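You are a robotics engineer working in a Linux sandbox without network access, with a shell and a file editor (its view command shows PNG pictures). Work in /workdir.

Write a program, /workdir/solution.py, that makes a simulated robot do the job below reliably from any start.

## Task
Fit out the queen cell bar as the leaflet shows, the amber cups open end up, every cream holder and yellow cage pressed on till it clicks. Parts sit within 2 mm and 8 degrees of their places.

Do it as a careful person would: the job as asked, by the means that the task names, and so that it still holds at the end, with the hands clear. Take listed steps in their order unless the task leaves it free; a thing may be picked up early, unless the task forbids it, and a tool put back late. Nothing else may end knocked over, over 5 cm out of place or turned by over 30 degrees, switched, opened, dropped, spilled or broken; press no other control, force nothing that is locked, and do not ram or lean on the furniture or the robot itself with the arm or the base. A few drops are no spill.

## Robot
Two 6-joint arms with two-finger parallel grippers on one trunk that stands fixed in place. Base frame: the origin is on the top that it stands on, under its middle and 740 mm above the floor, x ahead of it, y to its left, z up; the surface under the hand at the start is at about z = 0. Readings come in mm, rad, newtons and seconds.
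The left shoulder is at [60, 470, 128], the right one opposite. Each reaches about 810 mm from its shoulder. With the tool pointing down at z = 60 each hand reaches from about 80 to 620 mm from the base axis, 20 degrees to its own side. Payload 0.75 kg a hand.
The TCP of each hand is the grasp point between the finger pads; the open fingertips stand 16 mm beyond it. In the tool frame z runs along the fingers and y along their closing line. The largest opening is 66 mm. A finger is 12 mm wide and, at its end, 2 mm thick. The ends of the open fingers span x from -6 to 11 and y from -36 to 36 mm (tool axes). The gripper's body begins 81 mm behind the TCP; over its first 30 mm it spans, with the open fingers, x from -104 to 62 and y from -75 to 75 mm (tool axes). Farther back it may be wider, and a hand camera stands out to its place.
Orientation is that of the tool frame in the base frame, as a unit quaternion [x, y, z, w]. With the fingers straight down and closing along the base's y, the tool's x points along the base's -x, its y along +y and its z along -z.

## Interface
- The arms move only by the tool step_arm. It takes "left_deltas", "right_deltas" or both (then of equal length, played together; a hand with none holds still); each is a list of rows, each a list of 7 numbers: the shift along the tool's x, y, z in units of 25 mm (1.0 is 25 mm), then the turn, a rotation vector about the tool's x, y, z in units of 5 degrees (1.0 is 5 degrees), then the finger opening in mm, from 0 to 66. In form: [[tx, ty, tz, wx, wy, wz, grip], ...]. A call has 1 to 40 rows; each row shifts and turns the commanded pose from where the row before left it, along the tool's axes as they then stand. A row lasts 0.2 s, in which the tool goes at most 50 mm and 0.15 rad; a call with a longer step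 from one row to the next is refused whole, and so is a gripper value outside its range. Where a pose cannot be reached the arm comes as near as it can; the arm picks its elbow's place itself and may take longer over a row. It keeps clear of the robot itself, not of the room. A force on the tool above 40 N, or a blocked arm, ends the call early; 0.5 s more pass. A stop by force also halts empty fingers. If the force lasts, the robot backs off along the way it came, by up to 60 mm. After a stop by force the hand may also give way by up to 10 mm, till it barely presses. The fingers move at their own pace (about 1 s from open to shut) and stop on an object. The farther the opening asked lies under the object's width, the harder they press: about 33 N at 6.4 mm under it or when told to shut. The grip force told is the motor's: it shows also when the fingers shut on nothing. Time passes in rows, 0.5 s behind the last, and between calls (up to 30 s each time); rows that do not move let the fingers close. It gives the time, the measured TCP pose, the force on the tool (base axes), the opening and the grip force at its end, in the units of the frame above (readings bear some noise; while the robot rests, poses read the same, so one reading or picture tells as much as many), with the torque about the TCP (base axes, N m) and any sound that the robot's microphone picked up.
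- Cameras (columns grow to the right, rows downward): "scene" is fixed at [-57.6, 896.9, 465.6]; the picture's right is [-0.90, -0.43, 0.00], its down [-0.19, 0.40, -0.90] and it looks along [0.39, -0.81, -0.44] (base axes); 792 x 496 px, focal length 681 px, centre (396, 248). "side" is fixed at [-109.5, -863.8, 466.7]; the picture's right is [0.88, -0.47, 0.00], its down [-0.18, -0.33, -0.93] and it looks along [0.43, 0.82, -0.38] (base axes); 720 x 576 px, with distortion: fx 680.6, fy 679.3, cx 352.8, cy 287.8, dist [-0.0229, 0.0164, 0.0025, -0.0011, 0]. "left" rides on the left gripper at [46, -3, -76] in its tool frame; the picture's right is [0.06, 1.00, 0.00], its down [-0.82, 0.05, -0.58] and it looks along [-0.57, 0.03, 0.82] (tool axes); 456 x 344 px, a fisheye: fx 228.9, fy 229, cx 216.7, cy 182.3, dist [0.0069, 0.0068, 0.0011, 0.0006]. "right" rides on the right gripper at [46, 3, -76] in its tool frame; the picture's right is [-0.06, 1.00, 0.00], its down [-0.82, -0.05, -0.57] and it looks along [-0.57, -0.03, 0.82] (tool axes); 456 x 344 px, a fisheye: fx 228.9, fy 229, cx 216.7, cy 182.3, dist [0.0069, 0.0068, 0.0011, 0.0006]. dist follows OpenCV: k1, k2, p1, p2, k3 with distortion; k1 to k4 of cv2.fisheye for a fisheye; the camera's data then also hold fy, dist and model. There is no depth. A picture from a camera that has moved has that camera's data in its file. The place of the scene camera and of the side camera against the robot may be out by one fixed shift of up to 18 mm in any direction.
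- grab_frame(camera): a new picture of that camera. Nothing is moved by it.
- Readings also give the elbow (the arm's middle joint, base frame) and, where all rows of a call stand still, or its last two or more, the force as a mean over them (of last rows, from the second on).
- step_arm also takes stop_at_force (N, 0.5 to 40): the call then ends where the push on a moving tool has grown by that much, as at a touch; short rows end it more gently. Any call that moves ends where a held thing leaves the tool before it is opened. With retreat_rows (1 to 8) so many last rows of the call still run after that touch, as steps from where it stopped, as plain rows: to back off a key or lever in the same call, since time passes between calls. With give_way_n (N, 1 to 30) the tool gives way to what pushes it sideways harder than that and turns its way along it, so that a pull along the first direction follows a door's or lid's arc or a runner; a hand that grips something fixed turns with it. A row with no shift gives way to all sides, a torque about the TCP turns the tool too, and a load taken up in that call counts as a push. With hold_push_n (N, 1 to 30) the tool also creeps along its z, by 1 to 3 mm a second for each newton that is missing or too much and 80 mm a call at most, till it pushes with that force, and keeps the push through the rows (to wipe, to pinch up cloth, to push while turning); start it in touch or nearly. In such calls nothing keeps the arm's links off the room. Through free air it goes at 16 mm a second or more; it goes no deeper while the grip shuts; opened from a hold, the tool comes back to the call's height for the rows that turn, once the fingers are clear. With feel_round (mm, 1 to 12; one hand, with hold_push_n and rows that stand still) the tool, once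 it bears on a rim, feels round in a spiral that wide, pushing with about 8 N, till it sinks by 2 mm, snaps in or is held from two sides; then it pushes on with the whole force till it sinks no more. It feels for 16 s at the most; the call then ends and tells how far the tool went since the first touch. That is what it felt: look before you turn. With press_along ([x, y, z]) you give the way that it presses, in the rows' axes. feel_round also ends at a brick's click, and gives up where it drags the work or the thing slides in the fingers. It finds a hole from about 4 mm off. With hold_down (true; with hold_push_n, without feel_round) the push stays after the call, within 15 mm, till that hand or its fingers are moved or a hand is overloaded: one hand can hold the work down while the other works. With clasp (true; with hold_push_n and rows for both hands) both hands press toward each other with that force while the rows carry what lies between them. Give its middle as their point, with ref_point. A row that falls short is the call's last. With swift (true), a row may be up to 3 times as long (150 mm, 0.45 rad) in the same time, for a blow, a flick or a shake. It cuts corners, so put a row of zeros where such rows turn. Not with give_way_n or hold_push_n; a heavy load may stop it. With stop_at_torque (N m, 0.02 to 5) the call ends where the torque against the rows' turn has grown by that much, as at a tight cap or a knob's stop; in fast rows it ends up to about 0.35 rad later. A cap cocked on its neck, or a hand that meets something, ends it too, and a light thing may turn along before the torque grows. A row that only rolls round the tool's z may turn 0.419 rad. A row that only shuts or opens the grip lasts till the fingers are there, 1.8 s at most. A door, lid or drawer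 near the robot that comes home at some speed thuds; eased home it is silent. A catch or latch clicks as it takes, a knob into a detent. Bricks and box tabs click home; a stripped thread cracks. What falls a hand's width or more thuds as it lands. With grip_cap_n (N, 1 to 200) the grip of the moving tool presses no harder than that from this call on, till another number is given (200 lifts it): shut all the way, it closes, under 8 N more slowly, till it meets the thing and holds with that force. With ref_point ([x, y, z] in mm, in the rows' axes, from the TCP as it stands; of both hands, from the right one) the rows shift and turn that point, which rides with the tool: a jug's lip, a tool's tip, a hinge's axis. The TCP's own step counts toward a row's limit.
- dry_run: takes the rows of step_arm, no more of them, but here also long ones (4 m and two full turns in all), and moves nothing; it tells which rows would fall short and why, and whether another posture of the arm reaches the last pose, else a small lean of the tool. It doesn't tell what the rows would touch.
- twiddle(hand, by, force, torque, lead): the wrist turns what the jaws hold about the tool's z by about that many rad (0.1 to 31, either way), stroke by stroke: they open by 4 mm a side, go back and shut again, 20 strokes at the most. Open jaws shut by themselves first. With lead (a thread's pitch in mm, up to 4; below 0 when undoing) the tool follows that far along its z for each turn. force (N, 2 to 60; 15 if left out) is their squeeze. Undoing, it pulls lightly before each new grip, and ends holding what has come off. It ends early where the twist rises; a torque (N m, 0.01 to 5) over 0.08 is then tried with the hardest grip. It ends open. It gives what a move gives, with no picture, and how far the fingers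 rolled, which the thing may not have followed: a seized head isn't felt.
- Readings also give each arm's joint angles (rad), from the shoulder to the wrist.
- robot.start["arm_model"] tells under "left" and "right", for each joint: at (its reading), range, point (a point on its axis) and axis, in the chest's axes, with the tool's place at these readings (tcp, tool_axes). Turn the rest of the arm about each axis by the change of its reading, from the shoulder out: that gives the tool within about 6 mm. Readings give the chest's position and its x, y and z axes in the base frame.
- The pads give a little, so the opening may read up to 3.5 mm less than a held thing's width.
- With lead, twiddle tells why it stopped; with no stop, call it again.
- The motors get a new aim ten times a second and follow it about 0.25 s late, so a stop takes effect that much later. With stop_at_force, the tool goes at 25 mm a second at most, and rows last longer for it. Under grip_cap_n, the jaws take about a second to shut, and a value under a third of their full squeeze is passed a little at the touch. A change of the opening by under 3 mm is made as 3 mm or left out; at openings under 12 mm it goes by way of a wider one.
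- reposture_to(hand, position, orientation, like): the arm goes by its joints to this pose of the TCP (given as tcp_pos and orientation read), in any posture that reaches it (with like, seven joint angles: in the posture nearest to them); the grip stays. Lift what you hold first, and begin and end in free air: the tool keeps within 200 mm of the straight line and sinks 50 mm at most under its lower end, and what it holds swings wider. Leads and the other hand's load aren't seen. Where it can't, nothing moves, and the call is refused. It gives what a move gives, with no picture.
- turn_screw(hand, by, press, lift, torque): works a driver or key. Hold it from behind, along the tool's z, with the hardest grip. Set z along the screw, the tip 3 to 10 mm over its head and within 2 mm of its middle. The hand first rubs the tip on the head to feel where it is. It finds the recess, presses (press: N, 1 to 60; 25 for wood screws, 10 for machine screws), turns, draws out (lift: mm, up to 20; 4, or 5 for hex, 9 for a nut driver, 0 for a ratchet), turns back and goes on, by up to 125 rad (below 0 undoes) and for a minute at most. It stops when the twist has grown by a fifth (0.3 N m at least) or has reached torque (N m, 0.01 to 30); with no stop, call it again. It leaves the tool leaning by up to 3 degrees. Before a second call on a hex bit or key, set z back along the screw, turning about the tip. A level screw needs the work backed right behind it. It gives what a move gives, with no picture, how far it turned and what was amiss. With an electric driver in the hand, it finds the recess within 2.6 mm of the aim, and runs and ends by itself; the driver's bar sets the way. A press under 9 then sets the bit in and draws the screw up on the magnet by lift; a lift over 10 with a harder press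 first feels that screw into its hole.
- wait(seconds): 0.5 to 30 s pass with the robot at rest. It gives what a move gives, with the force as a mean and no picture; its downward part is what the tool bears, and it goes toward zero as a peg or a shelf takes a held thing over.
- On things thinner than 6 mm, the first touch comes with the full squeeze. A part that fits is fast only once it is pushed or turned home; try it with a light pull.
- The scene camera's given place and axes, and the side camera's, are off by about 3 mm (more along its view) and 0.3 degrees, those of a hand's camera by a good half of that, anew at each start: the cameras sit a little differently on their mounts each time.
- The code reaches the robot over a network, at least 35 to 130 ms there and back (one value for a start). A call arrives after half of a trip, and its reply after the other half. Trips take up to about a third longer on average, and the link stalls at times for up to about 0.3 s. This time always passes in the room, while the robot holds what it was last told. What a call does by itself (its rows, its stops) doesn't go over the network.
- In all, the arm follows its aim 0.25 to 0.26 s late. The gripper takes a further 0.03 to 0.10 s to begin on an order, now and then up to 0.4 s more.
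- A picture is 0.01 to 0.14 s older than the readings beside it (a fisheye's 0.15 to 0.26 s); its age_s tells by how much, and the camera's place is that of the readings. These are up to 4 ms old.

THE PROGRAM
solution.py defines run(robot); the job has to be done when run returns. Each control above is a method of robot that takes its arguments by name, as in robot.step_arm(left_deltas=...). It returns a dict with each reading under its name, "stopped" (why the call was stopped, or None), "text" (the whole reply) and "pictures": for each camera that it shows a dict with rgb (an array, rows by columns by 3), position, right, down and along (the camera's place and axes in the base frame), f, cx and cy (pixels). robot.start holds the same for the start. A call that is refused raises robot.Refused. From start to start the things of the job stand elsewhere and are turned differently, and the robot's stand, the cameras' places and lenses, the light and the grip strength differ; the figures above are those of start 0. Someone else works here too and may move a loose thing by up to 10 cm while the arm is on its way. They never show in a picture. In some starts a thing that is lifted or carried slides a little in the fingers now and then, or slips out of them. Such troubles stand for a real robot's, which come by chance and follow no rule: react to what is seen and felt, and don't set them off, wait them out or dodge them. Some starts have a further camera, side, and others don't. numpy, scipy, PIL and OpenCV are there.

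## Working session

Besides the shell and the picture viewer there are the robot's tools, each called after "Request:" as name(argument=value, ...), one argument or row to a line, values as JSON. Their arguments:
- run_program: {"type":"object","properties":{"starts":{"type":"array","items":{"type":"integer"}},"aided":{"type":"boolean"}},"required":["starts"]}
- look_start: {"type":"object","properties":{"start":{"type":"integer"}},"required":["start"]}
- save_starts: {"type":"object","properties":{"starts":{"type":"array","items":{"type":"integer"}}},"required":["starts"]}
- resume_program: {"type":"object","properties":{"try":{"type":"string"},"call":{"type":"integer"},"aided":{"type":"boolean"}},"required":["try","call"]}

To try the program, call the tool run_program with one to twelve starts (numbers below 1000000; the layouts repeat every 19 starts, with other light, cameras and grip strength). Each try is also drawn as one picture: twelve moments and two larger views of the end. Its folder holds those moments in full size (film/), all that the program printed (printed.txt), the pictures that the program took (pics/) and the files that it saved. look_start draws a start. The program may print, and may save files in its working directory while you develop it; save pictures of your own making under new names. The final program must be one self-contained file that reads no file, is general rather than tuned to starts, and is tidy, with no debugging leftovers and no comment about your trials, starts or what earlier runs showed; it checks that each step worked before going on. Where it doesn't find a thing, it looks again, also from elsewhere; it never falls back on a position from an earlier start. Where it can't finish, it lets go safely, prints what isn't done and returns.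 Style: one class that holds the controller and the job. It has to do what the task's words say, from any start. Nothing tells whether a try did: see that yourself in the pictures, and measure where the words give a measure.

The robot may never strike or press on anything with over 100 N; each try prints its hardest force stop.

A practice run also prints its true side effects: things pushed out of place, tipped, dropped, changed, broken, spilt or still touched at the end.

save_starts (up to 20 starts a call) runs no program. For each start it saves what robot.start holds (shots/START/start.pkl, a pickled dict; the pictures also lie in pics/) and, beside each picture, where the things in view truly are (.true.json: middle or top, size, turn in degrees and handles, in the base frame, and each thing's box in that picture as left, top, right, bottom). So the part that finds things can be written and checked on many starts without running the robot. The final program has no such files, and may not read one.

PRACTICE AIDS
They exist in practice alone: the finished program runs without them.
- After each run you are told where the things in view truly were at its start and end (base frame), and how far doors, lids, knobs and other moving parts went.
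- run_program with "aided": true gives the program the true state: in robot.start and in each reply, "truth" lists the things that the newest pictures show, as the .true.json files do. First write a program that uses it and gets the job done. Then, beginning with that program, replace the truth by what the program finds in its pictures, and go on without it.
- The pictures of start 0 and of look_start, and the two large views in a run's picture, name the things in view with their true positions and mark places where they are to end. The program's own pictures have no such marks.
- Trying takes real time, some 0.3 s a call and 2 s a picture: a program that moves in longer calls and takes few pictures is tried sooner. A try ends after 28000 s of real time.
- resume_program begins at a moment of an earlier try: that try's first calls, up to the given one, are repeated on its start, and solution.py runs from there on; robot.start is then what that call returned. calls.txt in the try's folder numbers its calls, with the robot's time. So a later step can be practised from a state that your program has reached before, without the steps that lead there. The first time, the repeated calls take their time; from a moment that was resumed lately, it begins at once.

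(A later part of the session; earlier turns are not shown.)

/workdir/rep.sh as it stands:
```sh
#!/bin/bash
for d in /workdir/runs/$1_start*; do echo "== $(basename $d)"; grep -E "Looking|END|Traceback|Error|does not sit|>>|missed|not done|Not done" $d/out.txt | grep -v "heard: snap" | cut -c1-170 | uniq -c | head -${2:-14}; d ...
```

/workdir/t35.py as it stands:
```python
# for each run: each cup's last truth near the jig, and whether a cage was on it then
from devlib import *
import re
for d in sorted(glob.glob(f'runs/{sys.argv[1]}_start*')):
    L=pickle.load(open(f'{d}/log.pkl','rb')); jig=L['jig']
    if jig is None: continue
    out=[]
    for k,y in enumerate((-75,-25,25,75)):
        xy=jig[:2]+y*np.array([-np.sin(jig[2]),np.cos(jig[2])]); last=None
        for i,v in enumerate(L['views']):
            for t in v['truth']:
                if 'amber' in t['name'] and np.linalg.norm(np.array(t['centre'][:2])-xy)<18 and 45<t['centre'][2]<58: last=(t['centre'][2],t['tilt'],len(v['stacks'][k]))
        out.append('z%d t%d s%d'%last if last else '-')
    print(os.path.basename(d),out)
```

Request:
run_program(
  starts=[51,52,53,54,55,56,57,58,59,60,61,62],
  aided=true,
)

```text
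start 51: the program ran to its end; ended at 2293 s after 1580 calls; force stops 0; side effects: none; picture: runs/033_start51/film.png
truly, at the start (base frame, mm): amber cell cup middle [281.0, 286.0, 12.0], turned -20.0 degrees; amber cell cup middle [296.0, 207.0, 12.0], turned -99.0 degrees; amber cell cup middle [456.0, 97.0, 7.0], turned -25.0 degrees; amber cell cup middle [383.0, 48.0, 7.0], turned -96.0 degrees; cream cup holder middle [157.0, 350.0, 8.0], turned 99.0 degrees; yellow roller cage middle [277.0, -465.0, 12.0], turned -50.0 degrees; cream cup holder middle [355.0, 197.0, 13.0], turned -99.0 degrees; yellow roller cage middle [413.0, -68.0, 12.0], turned 102.0 degrees; cream cup holder middle [454.0, 24.0, 8.0], turned 40.0 degrees; yellow roller cage middle [437.0, -335.0, 12.0], turned 176.0 degrees; cream cup holder middle [369.0, -179.0, 8.0], turned -152.0 degrees; yellow roller cage middle [371.0, -243.0, 12.0], turned -32.0 degrees; green parts board middle [322.0, 177.0, 3.0], turned -99.0 degrees; leaflet middle [631.0, -145.0, 133.0], turned -87.0 degrees; peg board middle [360.0, -400.0, 11.0], turned -90.0 degrees
truly, at the end (base frame, mm): amber cell cup middle [300.0, -125.0, 51.0], turned -38.0 degrees; amber cell cup middle [300.0, -25.0, 51.0], turned -22.0 degrees; amber cell cup middle [300.0, -175.0, 51.0], turned -129.0 degrees; amber cell cup middle [300.0, -75.0, 51.0], turned 0.0 degrees; cream cup holder middle [300.0, -125.0, 42.0], turned -139.0 degrees; yellow roller cage middle [300.0, -75.0, 79.0], turned -59.0 degrees; cream cup holder middle [300.0, -25.0, 42.0], turned -178.0 degrees; yellow roller cage middle [300.0, -25.0, 79.0], turned 165.0 degrees; cream cup holder middle [300.0, -175.0,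 42.0], turned -161.0 degrees; yellow roller cage middle [300.0, -175.0, 79.0], turned -167.0 degrees; cream cup holder middle [300.0, -75.0, 42.0], turned -50.0 degrees; yellow roller cage middle [300.0, -125.0, 79.0], turned -32.0 degrees; peg board middle [360.0, -400.0, 11.0], turned -90.0 degrees; green parts board middle [322.0, 177.0, 3.0], turned -99.0 degrees

start 52: the program ran to its end; ended at 3108 s after 1809 calls; force stops 0; side effects: none; picture: runs/033_start52/film.png
truly, at the start (base frame, mm): amber cell cup middle [265.0, 242.0, 12.0], turned 12.0 degrees; amber cell cup middle [299.0, 198.0, 12.0], turned -179.0 degrees; amber cell cup middle [271.0, 121.0, 12.0], turned -89.0 degrees; amber cell cup middle [168.0, -15.0, 7.0], turned -26.0 degrees; cream cup holder middle [199.0, 157.0, 8.0], turned 12.0 degrees; yellow roller cage middle [222.0, -542.0, 18.0], turned 139.0 degrees; cream cup holder middle [456.0, 128.0, 8.0], turned -172.0 degrees; yellow roller cage middle [235.0, -456.0, 18.0], turned -145.0 degrees; cream cup holder middle [331.0, 122.0, 13.0], turned -89.0 degrees; yellow roller cage middle [189.0, -373.0, 12.0], turned -97.0 degrees; cream cup holder middle [329.0, -1.0, 8.0], turned -149.0 degrees; yellow roller cage middle [400.0, -446.0, 12.0], turned -17.0 degrees; leaflet middle [548.0, -203.0, 133.0], turned -106.0 degrees; green parts board middle [301.0, 147.0, 3.0], turned -89.0 degrees; peg board middle [282.0, -490.0, 11.0], turned -102.0 degrees
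truly, at the end (base frame, mm): amber cell cup middle [250.0, -125.0, 52.0], turned -147.0 degrees; amber cell cup middle [250.0, -75.0, 52.0], turned -40.0 degrees; amber cell cup middle [250.0, -175.0, 51.0], turned -7.0 degrees; amber cell cup middle [250.0, -225.0, 51.0], turned -85.0 degrees; cream cup holder middle [250.0, -175.0, 42.0], turned -146.0 degrees; yellow roller cage middle [250.0, -125.0, 79.0], turned -5.0 degrees; cream cup holder middle [250.0, -225.0, 42.0], turned 32.0 degrees; yellow roller cage middle [250.0, -175.0, 79.0], turned 104.0 degrees; cream cup holder middle [250.0, -125.0, 42.0], turned 123.0 degrees; yellow roller cage middle [189.0, -373.0, 12.0], turned -97.0 degrees; cream cup holder middle [250.0, -75.0, 42.0], turned -90.0 degrees; yellow roller cage middle [250.0, -225.0, 79.0], turned 32.0 degrees; green parts board middle [301.0, 147.0, 3.0], turned -89.0 degrees; peg board middle [282.0, -490.0, 11.0], turned -102.0 degrees; leaflet middle [548.0, -203.0, 133.0], turned -106.0 degrees

start 53: the program ran to its end; ended at 2006 s after 1257 calls; force stops 0; side effects: none; picture: runs/033_start53/film.png
truly, at the start (base frame, mm): amber cell cup middle [197.0, 193.0, 7.0], turned 179.0 degrees; amber cell cup middle [250.0, 209.0, 6.0], turned -98.0 degrees; amber cell cup middle [294.0, 183.0, 12.0], turned -95.0 degrees; amber cell cup middle [441.0, 41.0, 7.0], turned 147.0 degrees; cream cup holder middle [227.0, 330.0, 8.0], turned -68.0 degrees; yellow roller cage middle [316.0, -89.0, 12.0], turned -112.0 degrees; cream cup holder middle [134.0, 198.0, 8.0], turned -137.0 degrees; yellow roller cage middle [246.0, -439.0, 12.0], turned 106.0 degrees; cream cup holder middle [354.0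, 178.0, 13.0], turned -95.0 degrees; yellow roller cage middle [393.0, -226.0, 12.0], turned 139.0 degrees; cream cup holder middle [382.0, 11.0, 8.0], turned -77.0 degrees; yellow roller cage middle [280.0, -329.0, 12.0], turned -131.0 degrees; green parts board middle [326.0, 205.0, 3.0], turned -95.0 degrees; leaflet middle [582.0, -10.0, 133.0], turned -89.0 degrees; peg board middle [359.0, -401.0, 11.0], turned -84.0 degrees
truly, at the end (base frame, mm): amber cell cup middle [250.0, -125.0, 51.0], turned 36.0 degrees; amber cell cup middle [250.0, -175.0, 51.0], turned 107.0 degrees; amber cell cup middle [250.0, -75.0, 52.0], turned -162.0 degrees; amber cell cup middle [250.0, -25.0, 51.0], turned -147.0 degrees; cream cup holder middle [250.0, -75.0, 42.0], turned -106.0 degrees; yellow roller cage middle [250.0, -25.0, 79.0], turned 158.0 degrees; cream cup holder middle [250.0, -125.0, 42.0], turned 124.0 degrees; yellow roller cage middle [250.0, -75.0, 79.0], turned 103.0 degrees; cream cup holder middle [250.0, -25.0, 42.0], turned -173.0 degrees; yellow roller cage middle [250.0, -125.0, 79.0], turned -19.0 degrees; cream cup holder middle [250.0, -175.0, 42.0], turned 23.0 degrees; yellow roller cage middle [250.0, -175.0, 79.0], turned -177.0 degrees; peg board middle [359.0, -401.0, 11.0], turned -84.0 degrees; green parts board middle [326.0, 205.0, 3.0], turned -95.0 degrees

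start 54: the program ran to its end; ended at 2121 s after 1319 calls; force stops 0; side effects: none; picture: runs/033_start54/film.png
truly, at the start (base frame, mm): amber cell cup middle [266.0, 296.0, 6.0], turned -99.0 degrees; amber cell cup middle [308.0, 261.0, 12.0], turned -96.0 degrees; amber cell cup middle [304.0, 198.0, 12.0], turned 31.0 degrees; amber cell cup middle [303.0, 127.0, 12.0], turned 0.0 degrees; cream cup holder middle [141.0, 227.0, 8.0], turned 38.0 degrees; yellow roller cage middle [300.0, -243.0, 11.0], turned -11.0 degrees; cream cup holder middle [351.0, 251.0, 13.0], turned 48.0 degrees; yellow roller cage middle [290.0, -605.0, 12.0], turned 82.0 degrees; cream cup holder middle [362.0, 205.0, 13.0], turned -96.0 degrees; yellow roller cage middle [388.0, -246.0, 12.0], turned -44.0 degrees; cream cup holder middle [329.0, 26.0, 8.0], turned 120.0 degrees; yellow roller cage middle [357.0, -178.0, 12.0], turned -76.0 degrees; green parts board middle [335.0, 233.0, 3.0], turned -96.0 degrees; leaflet middle [574.0, -104.0, 133.0], turned -94.0 degrees; peg board middle [225.0, -435.0, 11.0], turned -57.0 degrees
truly, at the end (base frame, mm): amber cell cup middle [250.0, -75.0, 51.0], turned 43.0 degrees; amber cell cup middle [250.0, -175.0, 51.0], turned -46.0 degrees; amber cell cup middle [250.0, -125.0, 51.0], turned -164.0 degrees; amber cell cup middle [250.0, -25.0, 51.0], turned 0.0 degrees; cream cup holder middle [250.0, -75.0, 42.0], turned 58.0 degrees; yellow roller cage middle [250.0, -125.0, 79.0], turned 36.0 degrees; cream cup holder middle [250.0, -25.0, 42.0], turned -13.0 degrees; yellow roller cage middle [250.0, -175.0, 79.0], turned -103.0 degrees; cream cup holder middle [250.0, -125.0, 42.0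], turned 122.0 degrees; yellow roller cage middle [250.0, -25.0, 79.0], turned 136.0 degrees; cream cup holder middle [250.0, -175.0, 42.0], turned -163.0 degrees; yellow roller cage middle [250.0, -75.0, 79.0], turned 148.0 degrees; peg board middle [225.0, -435.0, 11.0], turned -57.0 degrees; green parts board middle [335.0, 233.0, 3.0], turned -96.0 degrees

start 55: the program ran to its end; ended at 2128 s after 1324 calls; force stops 0; side effects: none; picture: runs/033_start55/film.png
truly, at the start (base frame, mm): amber cell cup middle [184.0, 281.0, 12.0], turned -32.0 degrees; amber cell cup middle [151.0, 225.0, 12.0], turned -110.0 degrees; amber cell cup middle [131.0, 155.0, 12.0], turned 114.0 degrees; amber cell cup middle [118.0, 131.0, 12.0], turned -110.0 degrees; cream cup holder middle [253.0, 410.0, 8.0], turned -158.0 degrees; yellow roller cage middle [132.0, -300.0, 12.0], turned 85.0 degrees; cream cup holder middle [208.0, 205.0, 13.0], turned -110.0 degrees; yellow roller cage middle [370.0, -413.0, 12.0], turned -73.0 degrees; cream cup holder middle [191.0, 158.0, 13.0], turned -110.0 degrees; yellow roller cage middle [202.0, -326.0, 12.0], turned -104.0 degrees; cream cup holder middle [285.0, -132.0, 8.0], turned 174.0 degrees; yellow roller cage middle [262.0, -237.0, 12.0], turned -89.0 degrees; leaflet middle [548.0, -164.0, 133.0], turned -85.0 degrees; green parts board middle [171.0, 192.0, 3.0], turned -110.0 degrees; peg board middle [260.0, -400.0, 11.0], turned -90.0 degrees
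truly, at the end (base frame, mm): amber cell cup middle [200.0, -25.0, 51.0], turned 32.0 degrees; amber cell cup middle [200.0, -125.0, 51.0], turned 71.0 degrees; amber cell cup middle [200.0, -75.0, 52.0], turned 14.0 degrees; amber cell cup middle [200.0, -175.0, 51.0], turned 131.0 degrees; cream cup holder middle [200.0, -125.0, 42.0], turned 129.0 degrees; yellow roller cage middle [200.0, -25.0, 79.0], turned -22.0 degrees; cream cup holder middle [200.0, -25.0, 42.0], turned -107.0 degrees; yellow roller cage middle [200.0, -75.0, 79.0], turned 48.0 degrees; cream cup holder middle [200.0, -75.0, 42.0], turned -150.0 degrees; yellow roller cage middle [200.0, -125.0, 79.0], turned -50.0 degrees; cream cup holder middle [200.0, -175.0, 42.0], turned -145.0 degrees; yellow roller cage middle [200.0, -175.0, 79.0], turned -154.0 degrees; peg board middle [260.0, -400.0, 11.0], turned -90.0 degrees; green parts board middle [171.0, 192.0, 3.0], turned -110.0 degrees; leaflet middle [548.0, -164.0, 133.0], turned -85.0 degrees

start 56: the program ran to its end; ended at 1830 s after 1194 calls; force stops 0; side effects: none; picture: runs/033_start56/film.png
truly, at the start (base frame, mm): amber cell cup middle [210.0, 442.0, 7.0], turned -77.0 degrees; amber cell cup middle [167.0, 271.0, 12.0], turned -102.0 degrees; amber cell cup middle [179.0, 197.0, 12.0], turned 127.0 degrees; amber cell cup middle [318.0, 16.0, 7.0], turned -25.0 degrees; cream cup holder middle [330.0, 308.0, 8.0], turned 87.0 degrees; yellow roller cage middle [449.0, -396.0, 12.0], turned -2.0 degrees; cream cup holder middle [213.0, 315.0, 13.0], turned -63.0 degrees; yellow roller cage middle [443.0, -304.0, 12.0], turned 82.0 degrees; cream cup holder middle [193.0, 156.0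, 11.0], turned -17.0 degrees; yellow roller cage middle [282.0, -517.0, 12.0], turned 107.0 degrees; cream cup holder middle [402.0, 92.0, 8.0], turned -46.0 degrees; yellow roller cage middle [209.0, -235.0, 12.0], turned 103.0 degrees; green parts board middle [198.0, 279.0, 3.0], turned -63.0 degrees; leaflet middle [585.0, -20.0, 133.0], turned -95.0 degrees; peg board middle [361.0, -328.0, 11.0], turned -126.0 degrees
truly, at the end (base frame, mm): amber cell cup middle [250.0, 25.0, 51.0], turned 108.0 degrees; amber cell cup middle [250.0, -75.0, 51.0], turned 121.0 degrees; amber cell cup middle [250.0, -25.0, 52.0], turned 127.0 degrees; amber cell cup middle [250.0, -125.0, 51.0], turned 74.0 degrees; cream cup holder middle [250.0, -125.0, 42.0], turned 26.0 degrees; yellow roller cage middle [251.0, -25.0, 79.0], turned -50.0 degrees; cream cup holder middle [250.0, 25.0, 42.0], turned -123.0 degrees; yellow roller cage middle [250.0, -75.0, 79.0], turned -36.0 degrees; cream cup holder middle [250.0, -25.0, 42.0], turned 6.0 degrees; yellow roller cage middle [250.0, 25.0, 79.0], turned 0.0 degrees; cream cup holder middle [250.0, -75.0, 42.0], turned -127.0 degrees; yellow roller cage middle [250.0, -125.0, 79.0], turned 132.0 degrees; peg board middle [361.0, -328.0, 11.0], turned -126.0 degrees; green parts board middle [198.0, 279.0, 3.0], turned -63.0 degrees

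start 57: the program ran to its end; ended at 2026 s after 1278 calls; force stops 0; side effects: none; picture: runs/033_start57/film.png
truly, at the start (base frame, mm): amber cell cup middle [529.0, 314.0, 7.0], turned -157.0 degrees; amber cell cup middle [280.0, 326.0, 12.0], turned -144.0 degrees; amber cell cup middle [267.0, 255.0, 12.0], turned -161.0 degrees; amber cell cup middle [241.0, 212.0, 12.0], turned -100.0 degrees; cream cup holder middle [359.0, 495.0, 8.0], turned -147.0 degrees; yellow roller cage middle [276.0, -359.0, 12.0], turned 105.0 degrees; cream cup holder middle [276.0, 463.0, 8.0], turned -74.0 degrees; yellow roller cage middle [422.0, -8.0, 12.0], turned -56.0 degrees; cream cup holder middle [325.0, 227.0, 13.0], turned 38.0 degrees; yellow roller cage middle [443.0, -408.0, 12.0], turned 53.0 degrees; cream cup holder middle [414.0, -68.0, 8.0], turned 120.0 degrees; yellow roller cage middle [374.0, -464.0, 12.0], turned -100.0 degrees; green parts board middle [283.0, 281.0, 3.0], turned -100.0 degrees; peg board middle [360.0, -300.0, 11.0], turned -90.0 degrees; leaflet middle [642.0, 43.0, 133.0], turned -99.0 degrees
truly, at the end (base frame, mm): amber cell cup middle [300.0, 75.0, 52.0], turned 135.0 degrees; amber cell cup middle [300.0, -25.0, 51.0], turned 73.0 degrees; amber cell cup middle [300.0, 25.0, 52.0], turned 180.0 degrees; amber cell cup middle [300.0, -75.0, 51.0], turned 102.0 degrees; cream cup holder middle [300.0, -75.0, 42.0], turned 81.0 degrees; yellow roller cage middle [300.0, -25.0, 79.0], turned -164.0 degrees; cream cup holder middle [300.0, 75.0, 42.0], turned -169.0 degrees; yellow roller cage middle [300.0, 75.0, 79.0], turned 165.0 degrees; cream cup holder middle [300.0, 25.0, 42.0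], turned -42.0 degrees; yellow roller cage middle [300.0, -75.0, 79.0], turned -179.0 degrees; cream cup holder middle [300.0, -25.0, 42.0], turned -161.0 degrees; yellow roller cage middle [300.0, 26.0, 79.0], turned -17.0 degrees; green parts board middle [283.0, 281.0, 3.0], turned -100.0 degrees; peg board middle [360.0, -300.0, 11.0], turned -90.0 degrees

start 58: the program ran to its end; ended at 1666 s after 1048 calls; force stops 0; side effects: none; picture: runs/033_start58/film.png
truly, at the start (base frame, mm): amber cell cup middle [279.0, 399.0, 12.0], turned -100.0 degrees; amber cell cup middle [558.0, 266.0, 7.0], turned -80.0 degrees; amber cell cup middle [262.0, 300.0, 12.0], turned -100.0 degrees; amber cell cup middle [447.0, 248.0, 7.0], turned 115.0 degrees; cream cup holder middle [322.0, 407.0, 13.0], turned 140.0 degrees; yellow roller cage middle [465.0, -151.0, 12.0], turned -60.0 degrees; cream cup holder middle [408.0, 444.0, 8.0], turned 156.0 degrees; yellow roller cage middle [424.0, -214.0, 12.0], turned 166.0 degrees; cream cup holder middle [321.0, 290.0, 13.0], turned -100.0 degrees; yellow roller cage middle [200.0, -342.0, 12.0], turned 32.0 degrees; cream cup holder middle [376.0, -55.0, 8.0], turned -54.0 degrees; yellow roller cage middle [260.0, -412.0, 11.0], turned -67.0 degrees; peg board middle [277.0, -272.0, 11.0], turned -87.0 degrees; green parts board middle [296.0, 320.0, 3.0], turned -100.0 degrees
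truly, at the end (base frame, mm): amber cell cup middle [300.0, -75.0, 51.0], turned 67.0 degrees; amber cell cup middle [300.0, 26.0, 52.0], turned -79.0 degrees; amber cell cup middle [300.0, -25.0, 51.0], turned 119.0 degrees; amber cell cup middle [300.0, 75.0, 51.0], turned 15.0 degrees; cream cup holder middle [300.0, 25.0, 42.0], turned -19.0 degrees; yellow roller cage middle [300.0, 75.0, 79.0], turned -44.0 degrees; cream cup holder middle [300.0, -25.0, 42.0], turned 16.0 degrees; yellow roller cage middle [300.0, -75.0, 79.0], turned 20.0 degrees; cream cup holder middle [300.0, 75.0, 42.0], turned 161.0 degrees; yellow roller cage middle [300.0, -25.0, 79.0], turned 145.0 degrees; cream cup holder middle [300.0, -75.0, 42.0], turned 7.0 degrees; yellow roller cage middle [300.0, 25.0, 79.0], turned 81.0 degrees; green parts board middle [296.0, 320.0, 3.0], turned -100.0 degrees; peg board middle [277.0, -272.0, 11.0], turned -87.0 degrees

start 59: the program ran to its end; ended at 2160 s after 1288 calls; force stops 0; side effects: none; picture: runs/033_start59/film.png
truly, at the start (base frame, mm): amber cell cup middle [243.0, 248.0, 12.0], turned -147.0 degrees; amber cell cup middle [220.0, 175.0, 12.0], turned -90.0 degrees; amber cell cup middle [220.0, 125.0, 12.0], turned -90.0 degrees; amber cell cup middle [344.0, -74.0, 7.0], turned -117.0 degrees; cream cup holder middle [115.0, 237.0, 8.0], turned 7.0 degrees; yellow roller cage middle [316.0, -432.0, 12.0], turned 61.0 degrees; cream cup holder middle [280.0, 175.0, 13.0], turned -90.0 degrees; yellow roller cage middle [289.0, -378.0, 12.0], turned -34.0 degrees; cream cup holder middle [265.0, 99.0, 13.0], turned -80.0 degrees; yellow roller cage middle [302.0, -262.0, 12.0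], turned 103.0 degrees; cream cup holder middle [324.0, -26.0, 8.0], turned -86.0 degrees; yellow roller cage middle [299.0, -600.0, 12.0], turned 117.0 degrees; green parts board middle [250.0, 150.0, 3.0], turned -90.0 degrees; leaflet middle [482.0, -38.0, 133.0], turned -86.0 degrees; peg board middle [195.0, -442.0, 11.0], turned -78.0 degrees
truly, at the end (base frame, mm): amber cell cup middle [200.0, -125.0, 51.0], turned -130.0 degrees; amber cell cup middle [200.0, -225.0, 51.0], turned -114.0 degrees; amber cell cup middle [200.0, -175.0, 51.0], turned 50.0 degrees; amber cell cup middle [200.0, -75.0, 51.0], turned -17.0 degrees; cream cup holder middle [200.0, -175.0, 42.0], turned 29.0 degrees; yellow roller cage middle [200.0, -225.0, 79.0], turned -179.0 degrees; cream cup holder middle [200.0, -75.0, 42.0], turned -150.0 degrees; yellow roller cage middle [200.0, -175.0, 79.0], turned 24.0 degrees; cream cup holder middle [200.0, -125.0, 42.0], turned 179.0 degrees; yellow roller cage middle [200.0, -125.0, 79.0], turned 179.0 degrees; cream cup holder middle [200.0, -225.0, 42.0], turned -23.0 degrees; yellow roller cage middle [200.0, -75.0, 79.0], turned -161.0 degrees; peg board middle [195.0, -442.0, 11.0], turned -78.0 degrees; green parts board middle [250.0, 150.0, 3.0], turned -90.0 degrees

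start 60: the program ran to its end; ended at 2288 s after 1327 calls; force stops 0; side effects: none; picture: runs/033_start60/film.png
truly, at the start (base frame, mm): amber cell cup middle [224.0, 326.0, 7.0], turned -167.0 degrees; amber cell cup middle [315.0, 224.0, 12.0], turned -91.0 degrees; amber cell cup middle [314.0, 174.0, 12.0], turned -91.0 degrees; amber cell cup middle [324.0, 72.0, 6.0], turned 4.0 degrees; cream cup holder middle [311.0, 315.0, 11.0], turned -113.0 degrees; yellow roller cage middle [359.0, -349.0, 12.0], turned -112.0 degrees; cream cup holder middle [375.0, 222.0, 13.0], turned -91.0 degrees; yellow roller cage middle [275.0, -518.0, 12.0], turned 56.0 degrees; cream cup holder middle [359.0, 169.0, 13.0], turned -138.0 degrees; yellow roller cage middle [176.0, -352.0, 12.0], turned 7.0 degrees; cream cup holder middle [53.0, 80.0, 8.0], turned 55.0 degrees; yellow roller cage middle [186.0, -224.0, 12.0], turned 11.0 degrees; green parts board middle [345.0, 198.0, 3.0], turned -91.0 degrees; leaflet middle [549.0, 48.0, 133.0], turned -83.0 degrees; peg board middle [309.0, -362.0, 11.0], turned -86.0 degrees
truly, at the end (base frame, mm): amber cell cup middle [200.0, 25.0, 51.0], turned -144.0 degrees; amber cell cup middle [200.0, -25.0, 52.0], turned -90.0 degrees; amber cell cup middle [200.0, -75.0, 51.0], turned 109.0 degrees; amber cell cup middle [200.0, -125.0, 51.0], turned -147.0 degrees; cream cup holder middle [200.0, -125.0, 42.0], turned 125.0 degrees; yellow roller cage middle [200.0, -125.0, 79.0], turned -136.0 degrees; cream cup holder middle [200.0, 25.0, 42.0], turned -171.0 degrees; yellow roller cage middle [200.0, -25.0, 79.0], turned 163.0 degrees; cream cup holder middle [200.0, -25.0, 42.0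], turned 125.0 degrees; yellow roller cage middle [200.0, -75.0, 79.0], turned 145.0 degrees; cream cup holder middle [200.0, -75.0, 42.0], turned -128.0 degrees; yellow roller cage middle [200.0, 25.0, 79.0], turned 173.0 degrees; peg board middle [306.0, -363.0, 11.0], turned -87.0 degrees; green parts board middle [345.0, 198.0, 3.0], turned -91.0 degrees

start 61: the program ran to its end; ended at 1619 s after 1031 calls; force stops 0; side effects: none; picture: runs/033_start61/film.png
truly, at the start (base frame, mm): amber cell cup middle [99.0, 291.0, 7.0], turned 134.0 degrees; amber cell cup middle [241.0, 219.0, 12.0], turned -72.0 degrees; amber cell cup middle [256.0, 171.0, 12.0], turned -72.0 degrees; amber cell cup middle [235.0, 52.0, 7.0], turned -18.0 degrees; cream cup holder middle [308.0, 426.0, 8.0], turned -118.0 degrees; yellow roller cage middle [306.0, -191.0, 12.0], turned -79.0 degrees; cream cup holder middle [298.0, 237.0, 13.0], turned -72.0 degrees; yellow roller cage middle [272.0, -371.0, 11.0], turned 0.0 degrees; cream cup holder middle [313.0, 189.0, 13.0], turned -72.0 degrees; yellow roller cage middle [317.0, -349.0, 12.0], turned 89.0 degrees; cream cup holder middle [222.0, 10.0, 8.0], turned -112.0 degrees; yellow roller cage middle [150.0, -301.0, 12.0], turned 82.0 degrees; leaflet middle [483.0, -3.0, 133.0], turned -89.0 degrees; green parts board middle [277.0, 204.0, 3.0], turned -72.0 degrees; peg board middle [210.0, -350.0, 11.0], turned -90.0 degrees
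truly, at the end (base frame, mm): amber cell cup middle [150.0, -125.0, 51.0], turned -66.0 degrees; amber cell cup middle [150.0, -25.0, 52.0], turned -12.0 degrees; amber cell cup middle [150.0, 25.0, 51.0], turned -11.0 degrees; amber cell cup middle [150.0, -75.0, 51.0], turned 91.0 degrees; cream cup holder middle [150.0, -75.0, 42.0], turned -138.0 degrees; yellow roller cage middle [150.0, -25.0, 79.0], turned 101.0 degrees; cream cup holder middle [150.0, -25.0, 42.0], turned -33.0 degrees; yellow roller cage middle [150.0, -75.0, 79.0], turned 156.0 degrees; cream cup holder middle [150.0, 25.0, 42.0], turned -152.0 degrees; yellow roller cage middle [150.0, 25.0, 79.0], turned 73.0 degrees; cream cup holder middle [150.0, -125.0, 42.0], turned -51.0 degrees; yellow roller cage middle [150.0, -125.0, 79.0], turned 175.0 degrees; peg board middle [210.0, -350.0, 11.0], turned -90.0 degrees; green parts board middle [277.0, 204.0, 3.0], turned -72.0 degrees

start 62: the program ran to its end; ended at 2285 s after 1360 calls; force stops 0; side effects: none; picture: runs/033_start62/film.png
truly, at the start (base frame, mm): amber cell cup middle [313.0, 287.0, 12.0], turned -93.0 degrees; amber cell cup middle [310.0, 238.0, 12.0], turned -93.0 degrees; amber cell cup middle [307.0, 188.0, 12.0], turned -93.0 degrees; amber cell cup middle [331.0, 94.0, 8.0], turned 81.0 degrees; cream cup holder middle [97.0, 209.0, 8.0], turned 116.0 degrees; yellow roller cage middle [388.0, -223.0, 12.0], turned 85.0 degrees; cream cup holder middle [205.0, 140.0, 8.0], turned 48.0 degrees; yellow roller cage middle [338.0, -109.0, 12.0], turned 109.0 degrees; cream cup holder middle [367.0, 184.0, 13.0], turned -93.0 degrees; yellow roller cage middle [374.0, -536.0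, 12.0], turned -87.0 degrees; cream cup holder middle [366.0, -26.0, 8.0], turned 83.0 degrees; yellow roller cage middle [375.0, -317.0, 12.0], turned 108.0 degrees; green parts board middle [339.0, 211.0, 3.0], turned -93.0 degrees; leaflet middle [559.0, -32.0, 133.0], turned -99.0 degrees; peg board middle [310.0, -400.0, 11.0], turned -90.0 degrees
truly, at the end (base frame, mm): amber cell cup middle [250.0, -175.0, 51.0], turned 36.0 degrees; amber cell cup middle [250.0, -125.0, 51.0], turned 3.0 degrees; amber cell cup middle [250.0, -75.0, 51.0], turned 125.0 degrees; amber cell cup middle [250.0, -25.0, 52.0], turned -5.0 degrees; cream cup holder middle [250.0, -175.0, 42.0], turned 34.0 degrees; yellow roller cage middle [250.0, -75.0, 79.0], turned 105.0 degrees; cream cup holder middle [250.0, -75.0, 42.0], turned 147.0 degrees; yellow roller cage middle [250.0, -25.0, 79.0], turned -44.0 degrees; cream cup holder middle [250.0, -25.0, 42.0], turned -172.0 degrees; yellow roller cage middle [250.0, -125.0, 79.0], turned -20.0 degrees; cream cup holder middle [250.0, -125.0, 42.0], turned 124.0 degrees; yellow roller cage middle [250.0, -175.0, 79.0], turned 47.0 degrees; peg board middle [310.0, -400.0, 11.0], turned -90.0 degrees; green parts board middle [339.0, 211.0, 3.0], turned -93.0 degrees
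```

```bash
cd /workdir && ./rep.sh 033 16 && python3 t35.py 033
```

```text
== 033_start51
      1 Looking again: no holder is where one seemed to be.
      1 A cup does not sit right; it is taken up again.
      1 [571 v120] missed op 16.8 lw[ 0.5 -0.3  0.5]
      1 Looking again: the fingers did not get the cup.
      1 Looking again: a cup does not go home.
      1 END calls 1580 views 263 t 2293 real 1919 cpu 276 [3, 3, 3, 3] maxbias [14. 10. 17. 13. 13. 17.] rss 323
== 033_start52
      1 Looking again: a holder does not go home.
      1 Looking again: a place is out of reach.
      1 Looking again: a holder does not go home.
      1 Looking again: a place is out of reach.
      1 Looking again: no holder is where one seemed to be.
      1 A cup does not sit right; it is taken up again.
      8 Looking again: no way was found to move a cage.
      1 Traceback (most recent call last):
      1     if s.nsurv>14: raise RuntimeError('too many surveys')
      1 RuntimeError: too many surveys
      1 END calls 1809 views 372 t 3108 real 2349 cpu 337 [3, 3, 3, 2] maxbias [13. 22. 30. 21. 18. 22.] rss 362
== 033_start53
      1 Looking again: a cup went astray over its socket.
      1 END calls 1257 views 226 t 2006 real 1625 cpu 218 [3, 3, 3, 3] maxbias [12. 26. 30. 27. 24. 24.] rss 323
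== 033_start54
      1       >> 1 head pan, tilt: [-0.417, 1.044]
      1       >> 2 head pan, tilt: [-0.417, 1.044]
      1       >> 3 head pan, tilt: [-0.417, 1.044]
      1       >> 5 head pan, tilt: [-0.417, 1.044]
      1       >> 6 head pan, tilt: [-0.417, 1.044]
      1       >> 7 head pan, tilt: [-0.417, 1.044]
      1       >> 8 head pan, tilt: [-0.417, 1.044]
      1       >> 10 head pan, tilt: [-0.417, 1.044]
      1       >> 11 head pan, tilt: [-0.417, 1.044]
      1       >> 12 head pan, tilt: [-0.417, 1.044]
      1       >> 13 head pan, tilt: [-0.417, 1.044]
      1       >> 15 head pan, tilt: [-0.417, 1.044]
      1       >> 16 head pan, tilt: [-0.417, 1.044]
      1       >> 18 head pan, tilt: [-0.417, 1.044]
      1       >> 19 head pan, tilt: [-0.417, 1.044]
      1       >> 21 head pan, tilt: [-0.417, 1.044]
== 033_start55
      1       >> 1096 stopped in row 16 (right hand): the held thing left the tool; the commanded pose is now the measured one
      1 Looking again: stopped in row 16 (right hand): the held thing left the tool; the commanded pose is now the measured one.
      1 END calls 1324 views 235 t 2128 real 1699 cpu 216 [3, 3, 3, 3] maxbias [15. 18. 30. 15. 17. 20.] rss 330
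== 033_start56
      1 Looking again: a holder went astray over its socket.
      1 END calls 1194 views 216 t 1830 real 1525 cpu 193 [3, 3, 3, 3] maxbias [13. 17. 25. 15. 17. 12.] rss 318
== 033_start57
      1 Looking again: the left arm could not be calibrated.
      1 Looking again: no holder is where one seemed to be.
      1 END calls 1278 views 253 t 2026 real 1650 cpu 214 [3, 3, 3, 3] maxbias [11. 20. 25. 12. 16. 18.] rss 329
== 033_start58
      1 END calls 1048 views 195 t 1666 real 1327 cpu 172 [3, 3, 3, 3] maxbias [14. 15. 21. 12. 12. 10.] rss 309
== 033_start59
      1       >> 620 stopped in row 30 (right hand): the held thing left the tool; the commanded pose is now the measured one
      1 Looking again: stopped in row 30 (right hand): the held thing left the tool; the commanded pose is now the measured one.
      1 Looking again: no cup is where one seemed to be.
      1 END calls 1288 views 258 t 2160 real 1926 cpu 314 [3, 3, 3, 3] maxbias [22. 17. 25. 13. 15. 29.] rss 332
== 033_start60
      1       >> 594 stopped in row 3 (left hand): the held thing left the tool; the commanded pose is now the measured one
      1 Looking again: stopped in row 3 (left hand): the held thing left the tool; the commanded pose is now the measured one.
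      1 Looking again: the hand cannot be lined up.
      1 END calls 1327 views 250 t 2288 real 1880 cpu 285 [3, 3, 3, 3] maxbias [15. 13. 20. 17. 20. 24.] rss 338
== 033_start61
      1 END calls 1031 views 195 t 1619 real 1347 cpu 177 [3, 3, 3, 3] maxbias [ 9. 15. 22. 18. 16. 16.] rss 290
== 033_start62
      1 A cup does not sit right; it is taken up again.
      1 [576 v120] missed op 17.2 lw[-0.1  0.6 -0.8]
      1 Looking again: the fingers did not get the cup.
      1 Looking again: the hand cannot be lined up.
      1 A cup does not sit right; it is taken up again.
      1 END calls 1360 views 261 t 2285 real 1879 cpu 262 [3, 3, 3, 3] maxbias [11. 17. 27. 15. 19. 17.] rss 329
033_start51 ['z51 t0 s3', 'z51 t0 s3', 'z51 t0 s3', 'z51 t0 s3']
033_start52 ['z51 t0 s3', 'z51 t0 s3', 'z52 t1 s3', 'z52 t0 s2']
033_start53 ['z51 t0 s3', 'z51 t0 s3', 'z52 t0 s3', 'z51 t0 s3']
033_start54 ['z51 t0 s3', 'z51 t0 s3', 'z51 t0 s3', 'z51 t0 s3']
033_start55 ['z51 t0 s3', 'z51 t0 s3', 'z52 t0 s3', 'z51 t0 s3']
033_start56 ['z51 t0 s3', 'z51 t0 s3', 'z52 t1 s3', 'z51 t0 s3']
033_start57 ['z51 t0 s3', 'z51 t0 s3', 'z52 t1 s3', 'z52 t0 s3']
033_start58 ['z51 t0 s3', 'z51 t0 s3', 'z52 t0 s3', 'z51 t0 s3']
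033_start59 ['z51 t0 s3', 'z51 t0 s3', 'z51 t0 s3', 'z51 t0 s3']
033_start60 ['z51 t0 s3', 'z51 t0 s3', 'z52 t0 s3', 'z51 t0 s3']
033_start61 ['z51 t0 s3', 'z51 t0 s3', 'z52 t0 s3', 'z51 t0 s3']
033_start62 ['z51 t0 s3', 'z51 t0 s3', 'z51 t0 s3', 'z52 t1 s3']
```

```bash
cd /workdir && grep -n "cage\|Looking\|survey\|ident\|Trace\|Error" runs/033_start52/out.txt | tail -70 | cut -c1-200
```

```text
111:[619 v128] ident left [155.6  85.9   8.6] tilt 6 az -122 sc 544 lead 191 T[155  89   8] t0 d[ 0.6 -3.1  0.6]
112:[626 v130] ident right [155.3  86.7   9.3] tilt 3 az -151 sc 626 lead 170 T[155  89   8] t0 d[ 0.3 -2.3  1.3]
129:[716 v146] survey ['white', 'green', 'brown'] ca402,-450(0.61) ca192,-375(0.56) cu303,195(0.42) ca237,-462(0.41) cu267,240(0.40) cu273,120(0.37) cu171,-18(0.36) ca225,-549(0.29)
132:[723 v148] ident left [302.2 196.2   9.8] tilt 1 az -139 sc 700 lead 379 T[299 198  12] t0 d[ 3.2 -1.8 -2.2]
151:[785 v157] ident left [251.  -76.5  52.1] tilt 39 az 125 sc 547 lead 77 T[250 -74  53] t44 d[ 1.  -2.5 -0.9]
159:[825 v162] ident left [398.7 -45.4   5.1] tilt 4 az -105 sc 782 lead 202 T[397 -45   7] t0 d[ 1.7 -0.4 -1.9]
176:[875 v170] ident left [267.3 240.5   9.4] tilt 2 az -162 sc 743 lead 399 T[265 242  12] t0 d[ 2.3 -1.5 -2.6]
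190:[918 v177] ident left [273.3 119.2   9.6] tilt 2 az -173 sc 737 lead 374 T[271 121  12] t0 d[ 2.3 -1.8 -2.4]
191:[925 v179] ident right [271.5 119.1  12.4] tilt 1 az -112 sc 709 lead 199 T[271 121  12] t0 d[ 0.5 -1.9  0.4]
205:[970 v186] ident right [168.6 -17.4   7.2] tilt 0 az -156 sc 660 lead 304 T[168 -15   7] t0 d[ 0.6 -2.4  0.2]
221:[1045 v205] survey ['white', 'green', 'brown'] ca402,-450(0.60) ca192,-375(0.56) ca237,-459(0.40) ca225,-549(0.29)
223:# [1045 v205] t=1711 cage [ 402. -450.   10.] 0.60
224:[1051 v207] ident right [ 401.4 -449.4   11.2] tilt 89 az 73 sc 3542 lead 711 T[ 400 -446   12] t90 d[ 1.4 -3.4 -0.8]
231:# [1074 v210] t=1776 cage [ 398.6 -534.8   11.5] 1.00
232:[1080 v212] ident right [ 398.4 -535.     9.6] tilt 90 az -61 sc 3389 lead 503 T[ 396 -533   12] t90 d[ 2.4 -2.  -2.4]
239:# [1107 v215] t=1832 cage [ 398.5 -533.9   34. ] 1.00
240:[1113 v217] ident right [ 398.2 -533.7   31.5] tilt 0 az -80 sc 2108 lead 315 T[ 396 -531   34] t0 d[ 2.2 -2.7 -2.5]
252:[1158 v222] SEATED cage -75.0 T[ 250 -225   79] t0 d[ 1.  -2.4  0. ]
254:# [1158 v222] t=1897 cage [ 192. -375.   10.] 0.56
255:[1164 v224] ident right [ 190.9 -375.6   12.4] tilt 90 az -97 sc 3593 lead 695 T[ 189 -373   12] t90 d[ 1.9 -2.6  0.4]
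256:Looking again: no way was found to move a cage.
260:[1210 v237] survey ['white', 'green', 'brown'] ca190,-375(1.00) ca237,-459(0.42) ca225,-549(0.30)
262:# [1212 v237] t=1996 cage [ 190.9 -375.6   11.7] 1.00
263:[1218 v239] ident right [ 191.  -375.7   12.3] tilt 90 az -97 sc 3462 lead 699 T[ 189 -373   12] t90 d[ 2.  -2.7  0.3]
264:Looking again: no way was found to move a cage.
268:[1264 v252] survey ['white', 'green', 'brown'] ca191,-375(1.00) ca237,-462(0.38) ca225,-549(0.30)
270:# [1266 v252] t=2099 cage [ 237. -462.   10.] 0.38
271:[1272 v254] ident right [ 240.1 -459.5   15.5] tilt 88 az -16 sc 2298 lead 247 T[ 235 -456   18] t101 d[ 5.1 -3.5 -2.5]
278:# [1292 v257] t=2156 cage [ 399.3 -533.4   34. ] 1.00
279:[1298 v259] ident right [ 398.3 -528.5   33.2] tilt 180 az 129 sc 2490 lead 737 T[ 396 -525   34] t180 d[ 2.3 -3.5 -0.8]
286:# [1320 v262] t=2223 cage [ 452.9 -533.8   11.5] 1.00
287:[1327 v264] ident right [ 450.1 -535.9   10.2] tilt 89 az -20 sc 3493 lead 760 T[ 448 -533   12] t90 d[ 2.1 -2.9 -1.8]
294:# [1348 v267] t=2286 cage [ 426.9 -534.3   34. ] 1.00
295:[1354 v269] ident right [ 427.1 -532.7   31.7] tilt 0 az -77 sc 1891 lead 380 T[ 425 -530   34] t0 d[ 2.1 -2.7 -2.3]
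307:[1396 v274] SEATED cage -25.0 T[ 250 -175   79] t0 d[ 1.2 -2.4  0. ]
309:# [1396 v274] t=2353 cage [ 225. -549.   10.] 0.30
310:[1402 v276] ident right [ 222.9 -545.3   22.2] tilt 93 az 140 sc 2481 lead 383 T[ 222 -542   18] t102 d[ 0.9 -3.3  4.2]
317:# [1418 v279] t=2408 cage [ 425.7 -534.3   11.5] 1.00
318:[1424 v281] ident right [ 423.7 -535.9    9.1] tilt 90 az -20 sc 3084 lead 496 T[ 422 -533   12] t90 d[ 1.7 -2.9 -2.9]
325:# [1444 v284] t=2458 cage [ 425.1 -534.3   34. ] 1.00
326:[1450 v286] ident right [ 425.4 -533.2   31.6] tilt 1 az -114 sc 1991 lead 316 T[ 423 -530   34] t0 d[ 2.4 -3.2 -2.4]
344:[1517 v293] SEATED cage 25.0 T[ 250 -125   79] t1 d[ 1.3 -2.4  0. ]
346:# [1517 v293] t=2544 cage [ 191.  -375.7   11.6] 1.00
347:[1523 v295] ident right [ 190.9 -375.7   12.6] tilt 90 az -97 sc 3284 lead 688 T[ 189 -373   12] t90 d[ 1.9 -2.7  0.6]
348:Looking again: no way was found to move a cage.
350:[1564 v306] survey ['white', 'green', 'brown'] ca190,-375(1.00)
352:# [1566 v306] t=2637 cage [ 190.9 -375.7   11.7] 1.00
353:[1572 v308] ident right [ 191.  -375.5   12.4] tilt 90 az -97 sc 3508 lead 728 T[ 189 -373   12] t90 d[ 2.  -2.5  0.4]
354:Looking again: no way was found to move a cage.
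356:[1613 v319] survey ['white', 'green', 'brown'] ca191,-375(1.00)
358:# [1615 v319] t=2733 cage [ 191.  -375.5   11.8] 1.00
359:[1621 v321] ident right [ 191.1 -375.6   12.3] tilt 90 az -97 sc 3482 lead 722 T[ 189 -373   12] t90 d[ 2.1 -2.6  0.3]
360:Looking again: no way was found to move a cage.
362:[1662 v332] survey ['white', 'green', 'brown'] ca191,-375(1.00)
364:# [1664 v332] t=2826 cage [ 191.1 -375.6   11.6] 1.00
365:[1670 v334] ident right [ 191.1 -375.5   12.4] tilt 91 az -97 sc 3521 lead 784 T[ 189 -373   12] t90 d[ 2.1 -2.5  0.4]
366:Looking again: no way was found to move a cage.
368:[1711 v345] survey ['white', 'green', 'brown'] ca191,-375(1.00)
370:# [1713 v345] t=2929 cage [ 191.1 -375.5   11.8] 1.00
371:[1719 v347] ident right [ 190.9 -375.7   12.1] tilt 90 az -97 sc 3426 lead 708 T[ 189 -373   12] t90 d[ 1.9 -2.7  0.1]
372:Looking again: no way was found to move a cage.
374:[1760 v358] survey ['white', 'green', 'brown'] ca190,-375(1.00)
376:# [1762 v358] t=3023 cage [ 190.9 -375.7   11.8] 1.00
377:[1768 v360] ident right [ 190.9 -375.8   12. ] tilt 90 az -97 sc 3440 lead 782 T[ 189 -373   12] t90 d[ 1.9 -2.8  0. ]
378:Looking again: no way was found to move a cage.
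380:Traceback (most recent call last):
388:    self.survey(self.overview(shift), guesses=[likely_part(kind, place, UP, 0.06, doubt=25.0) for place in places])
390:  File "solution.py", line 1881, in survey
391:    if s.nsurv>14: raise RuntimeError('too many surveys')
393:RuntimeError: too many surveys
```

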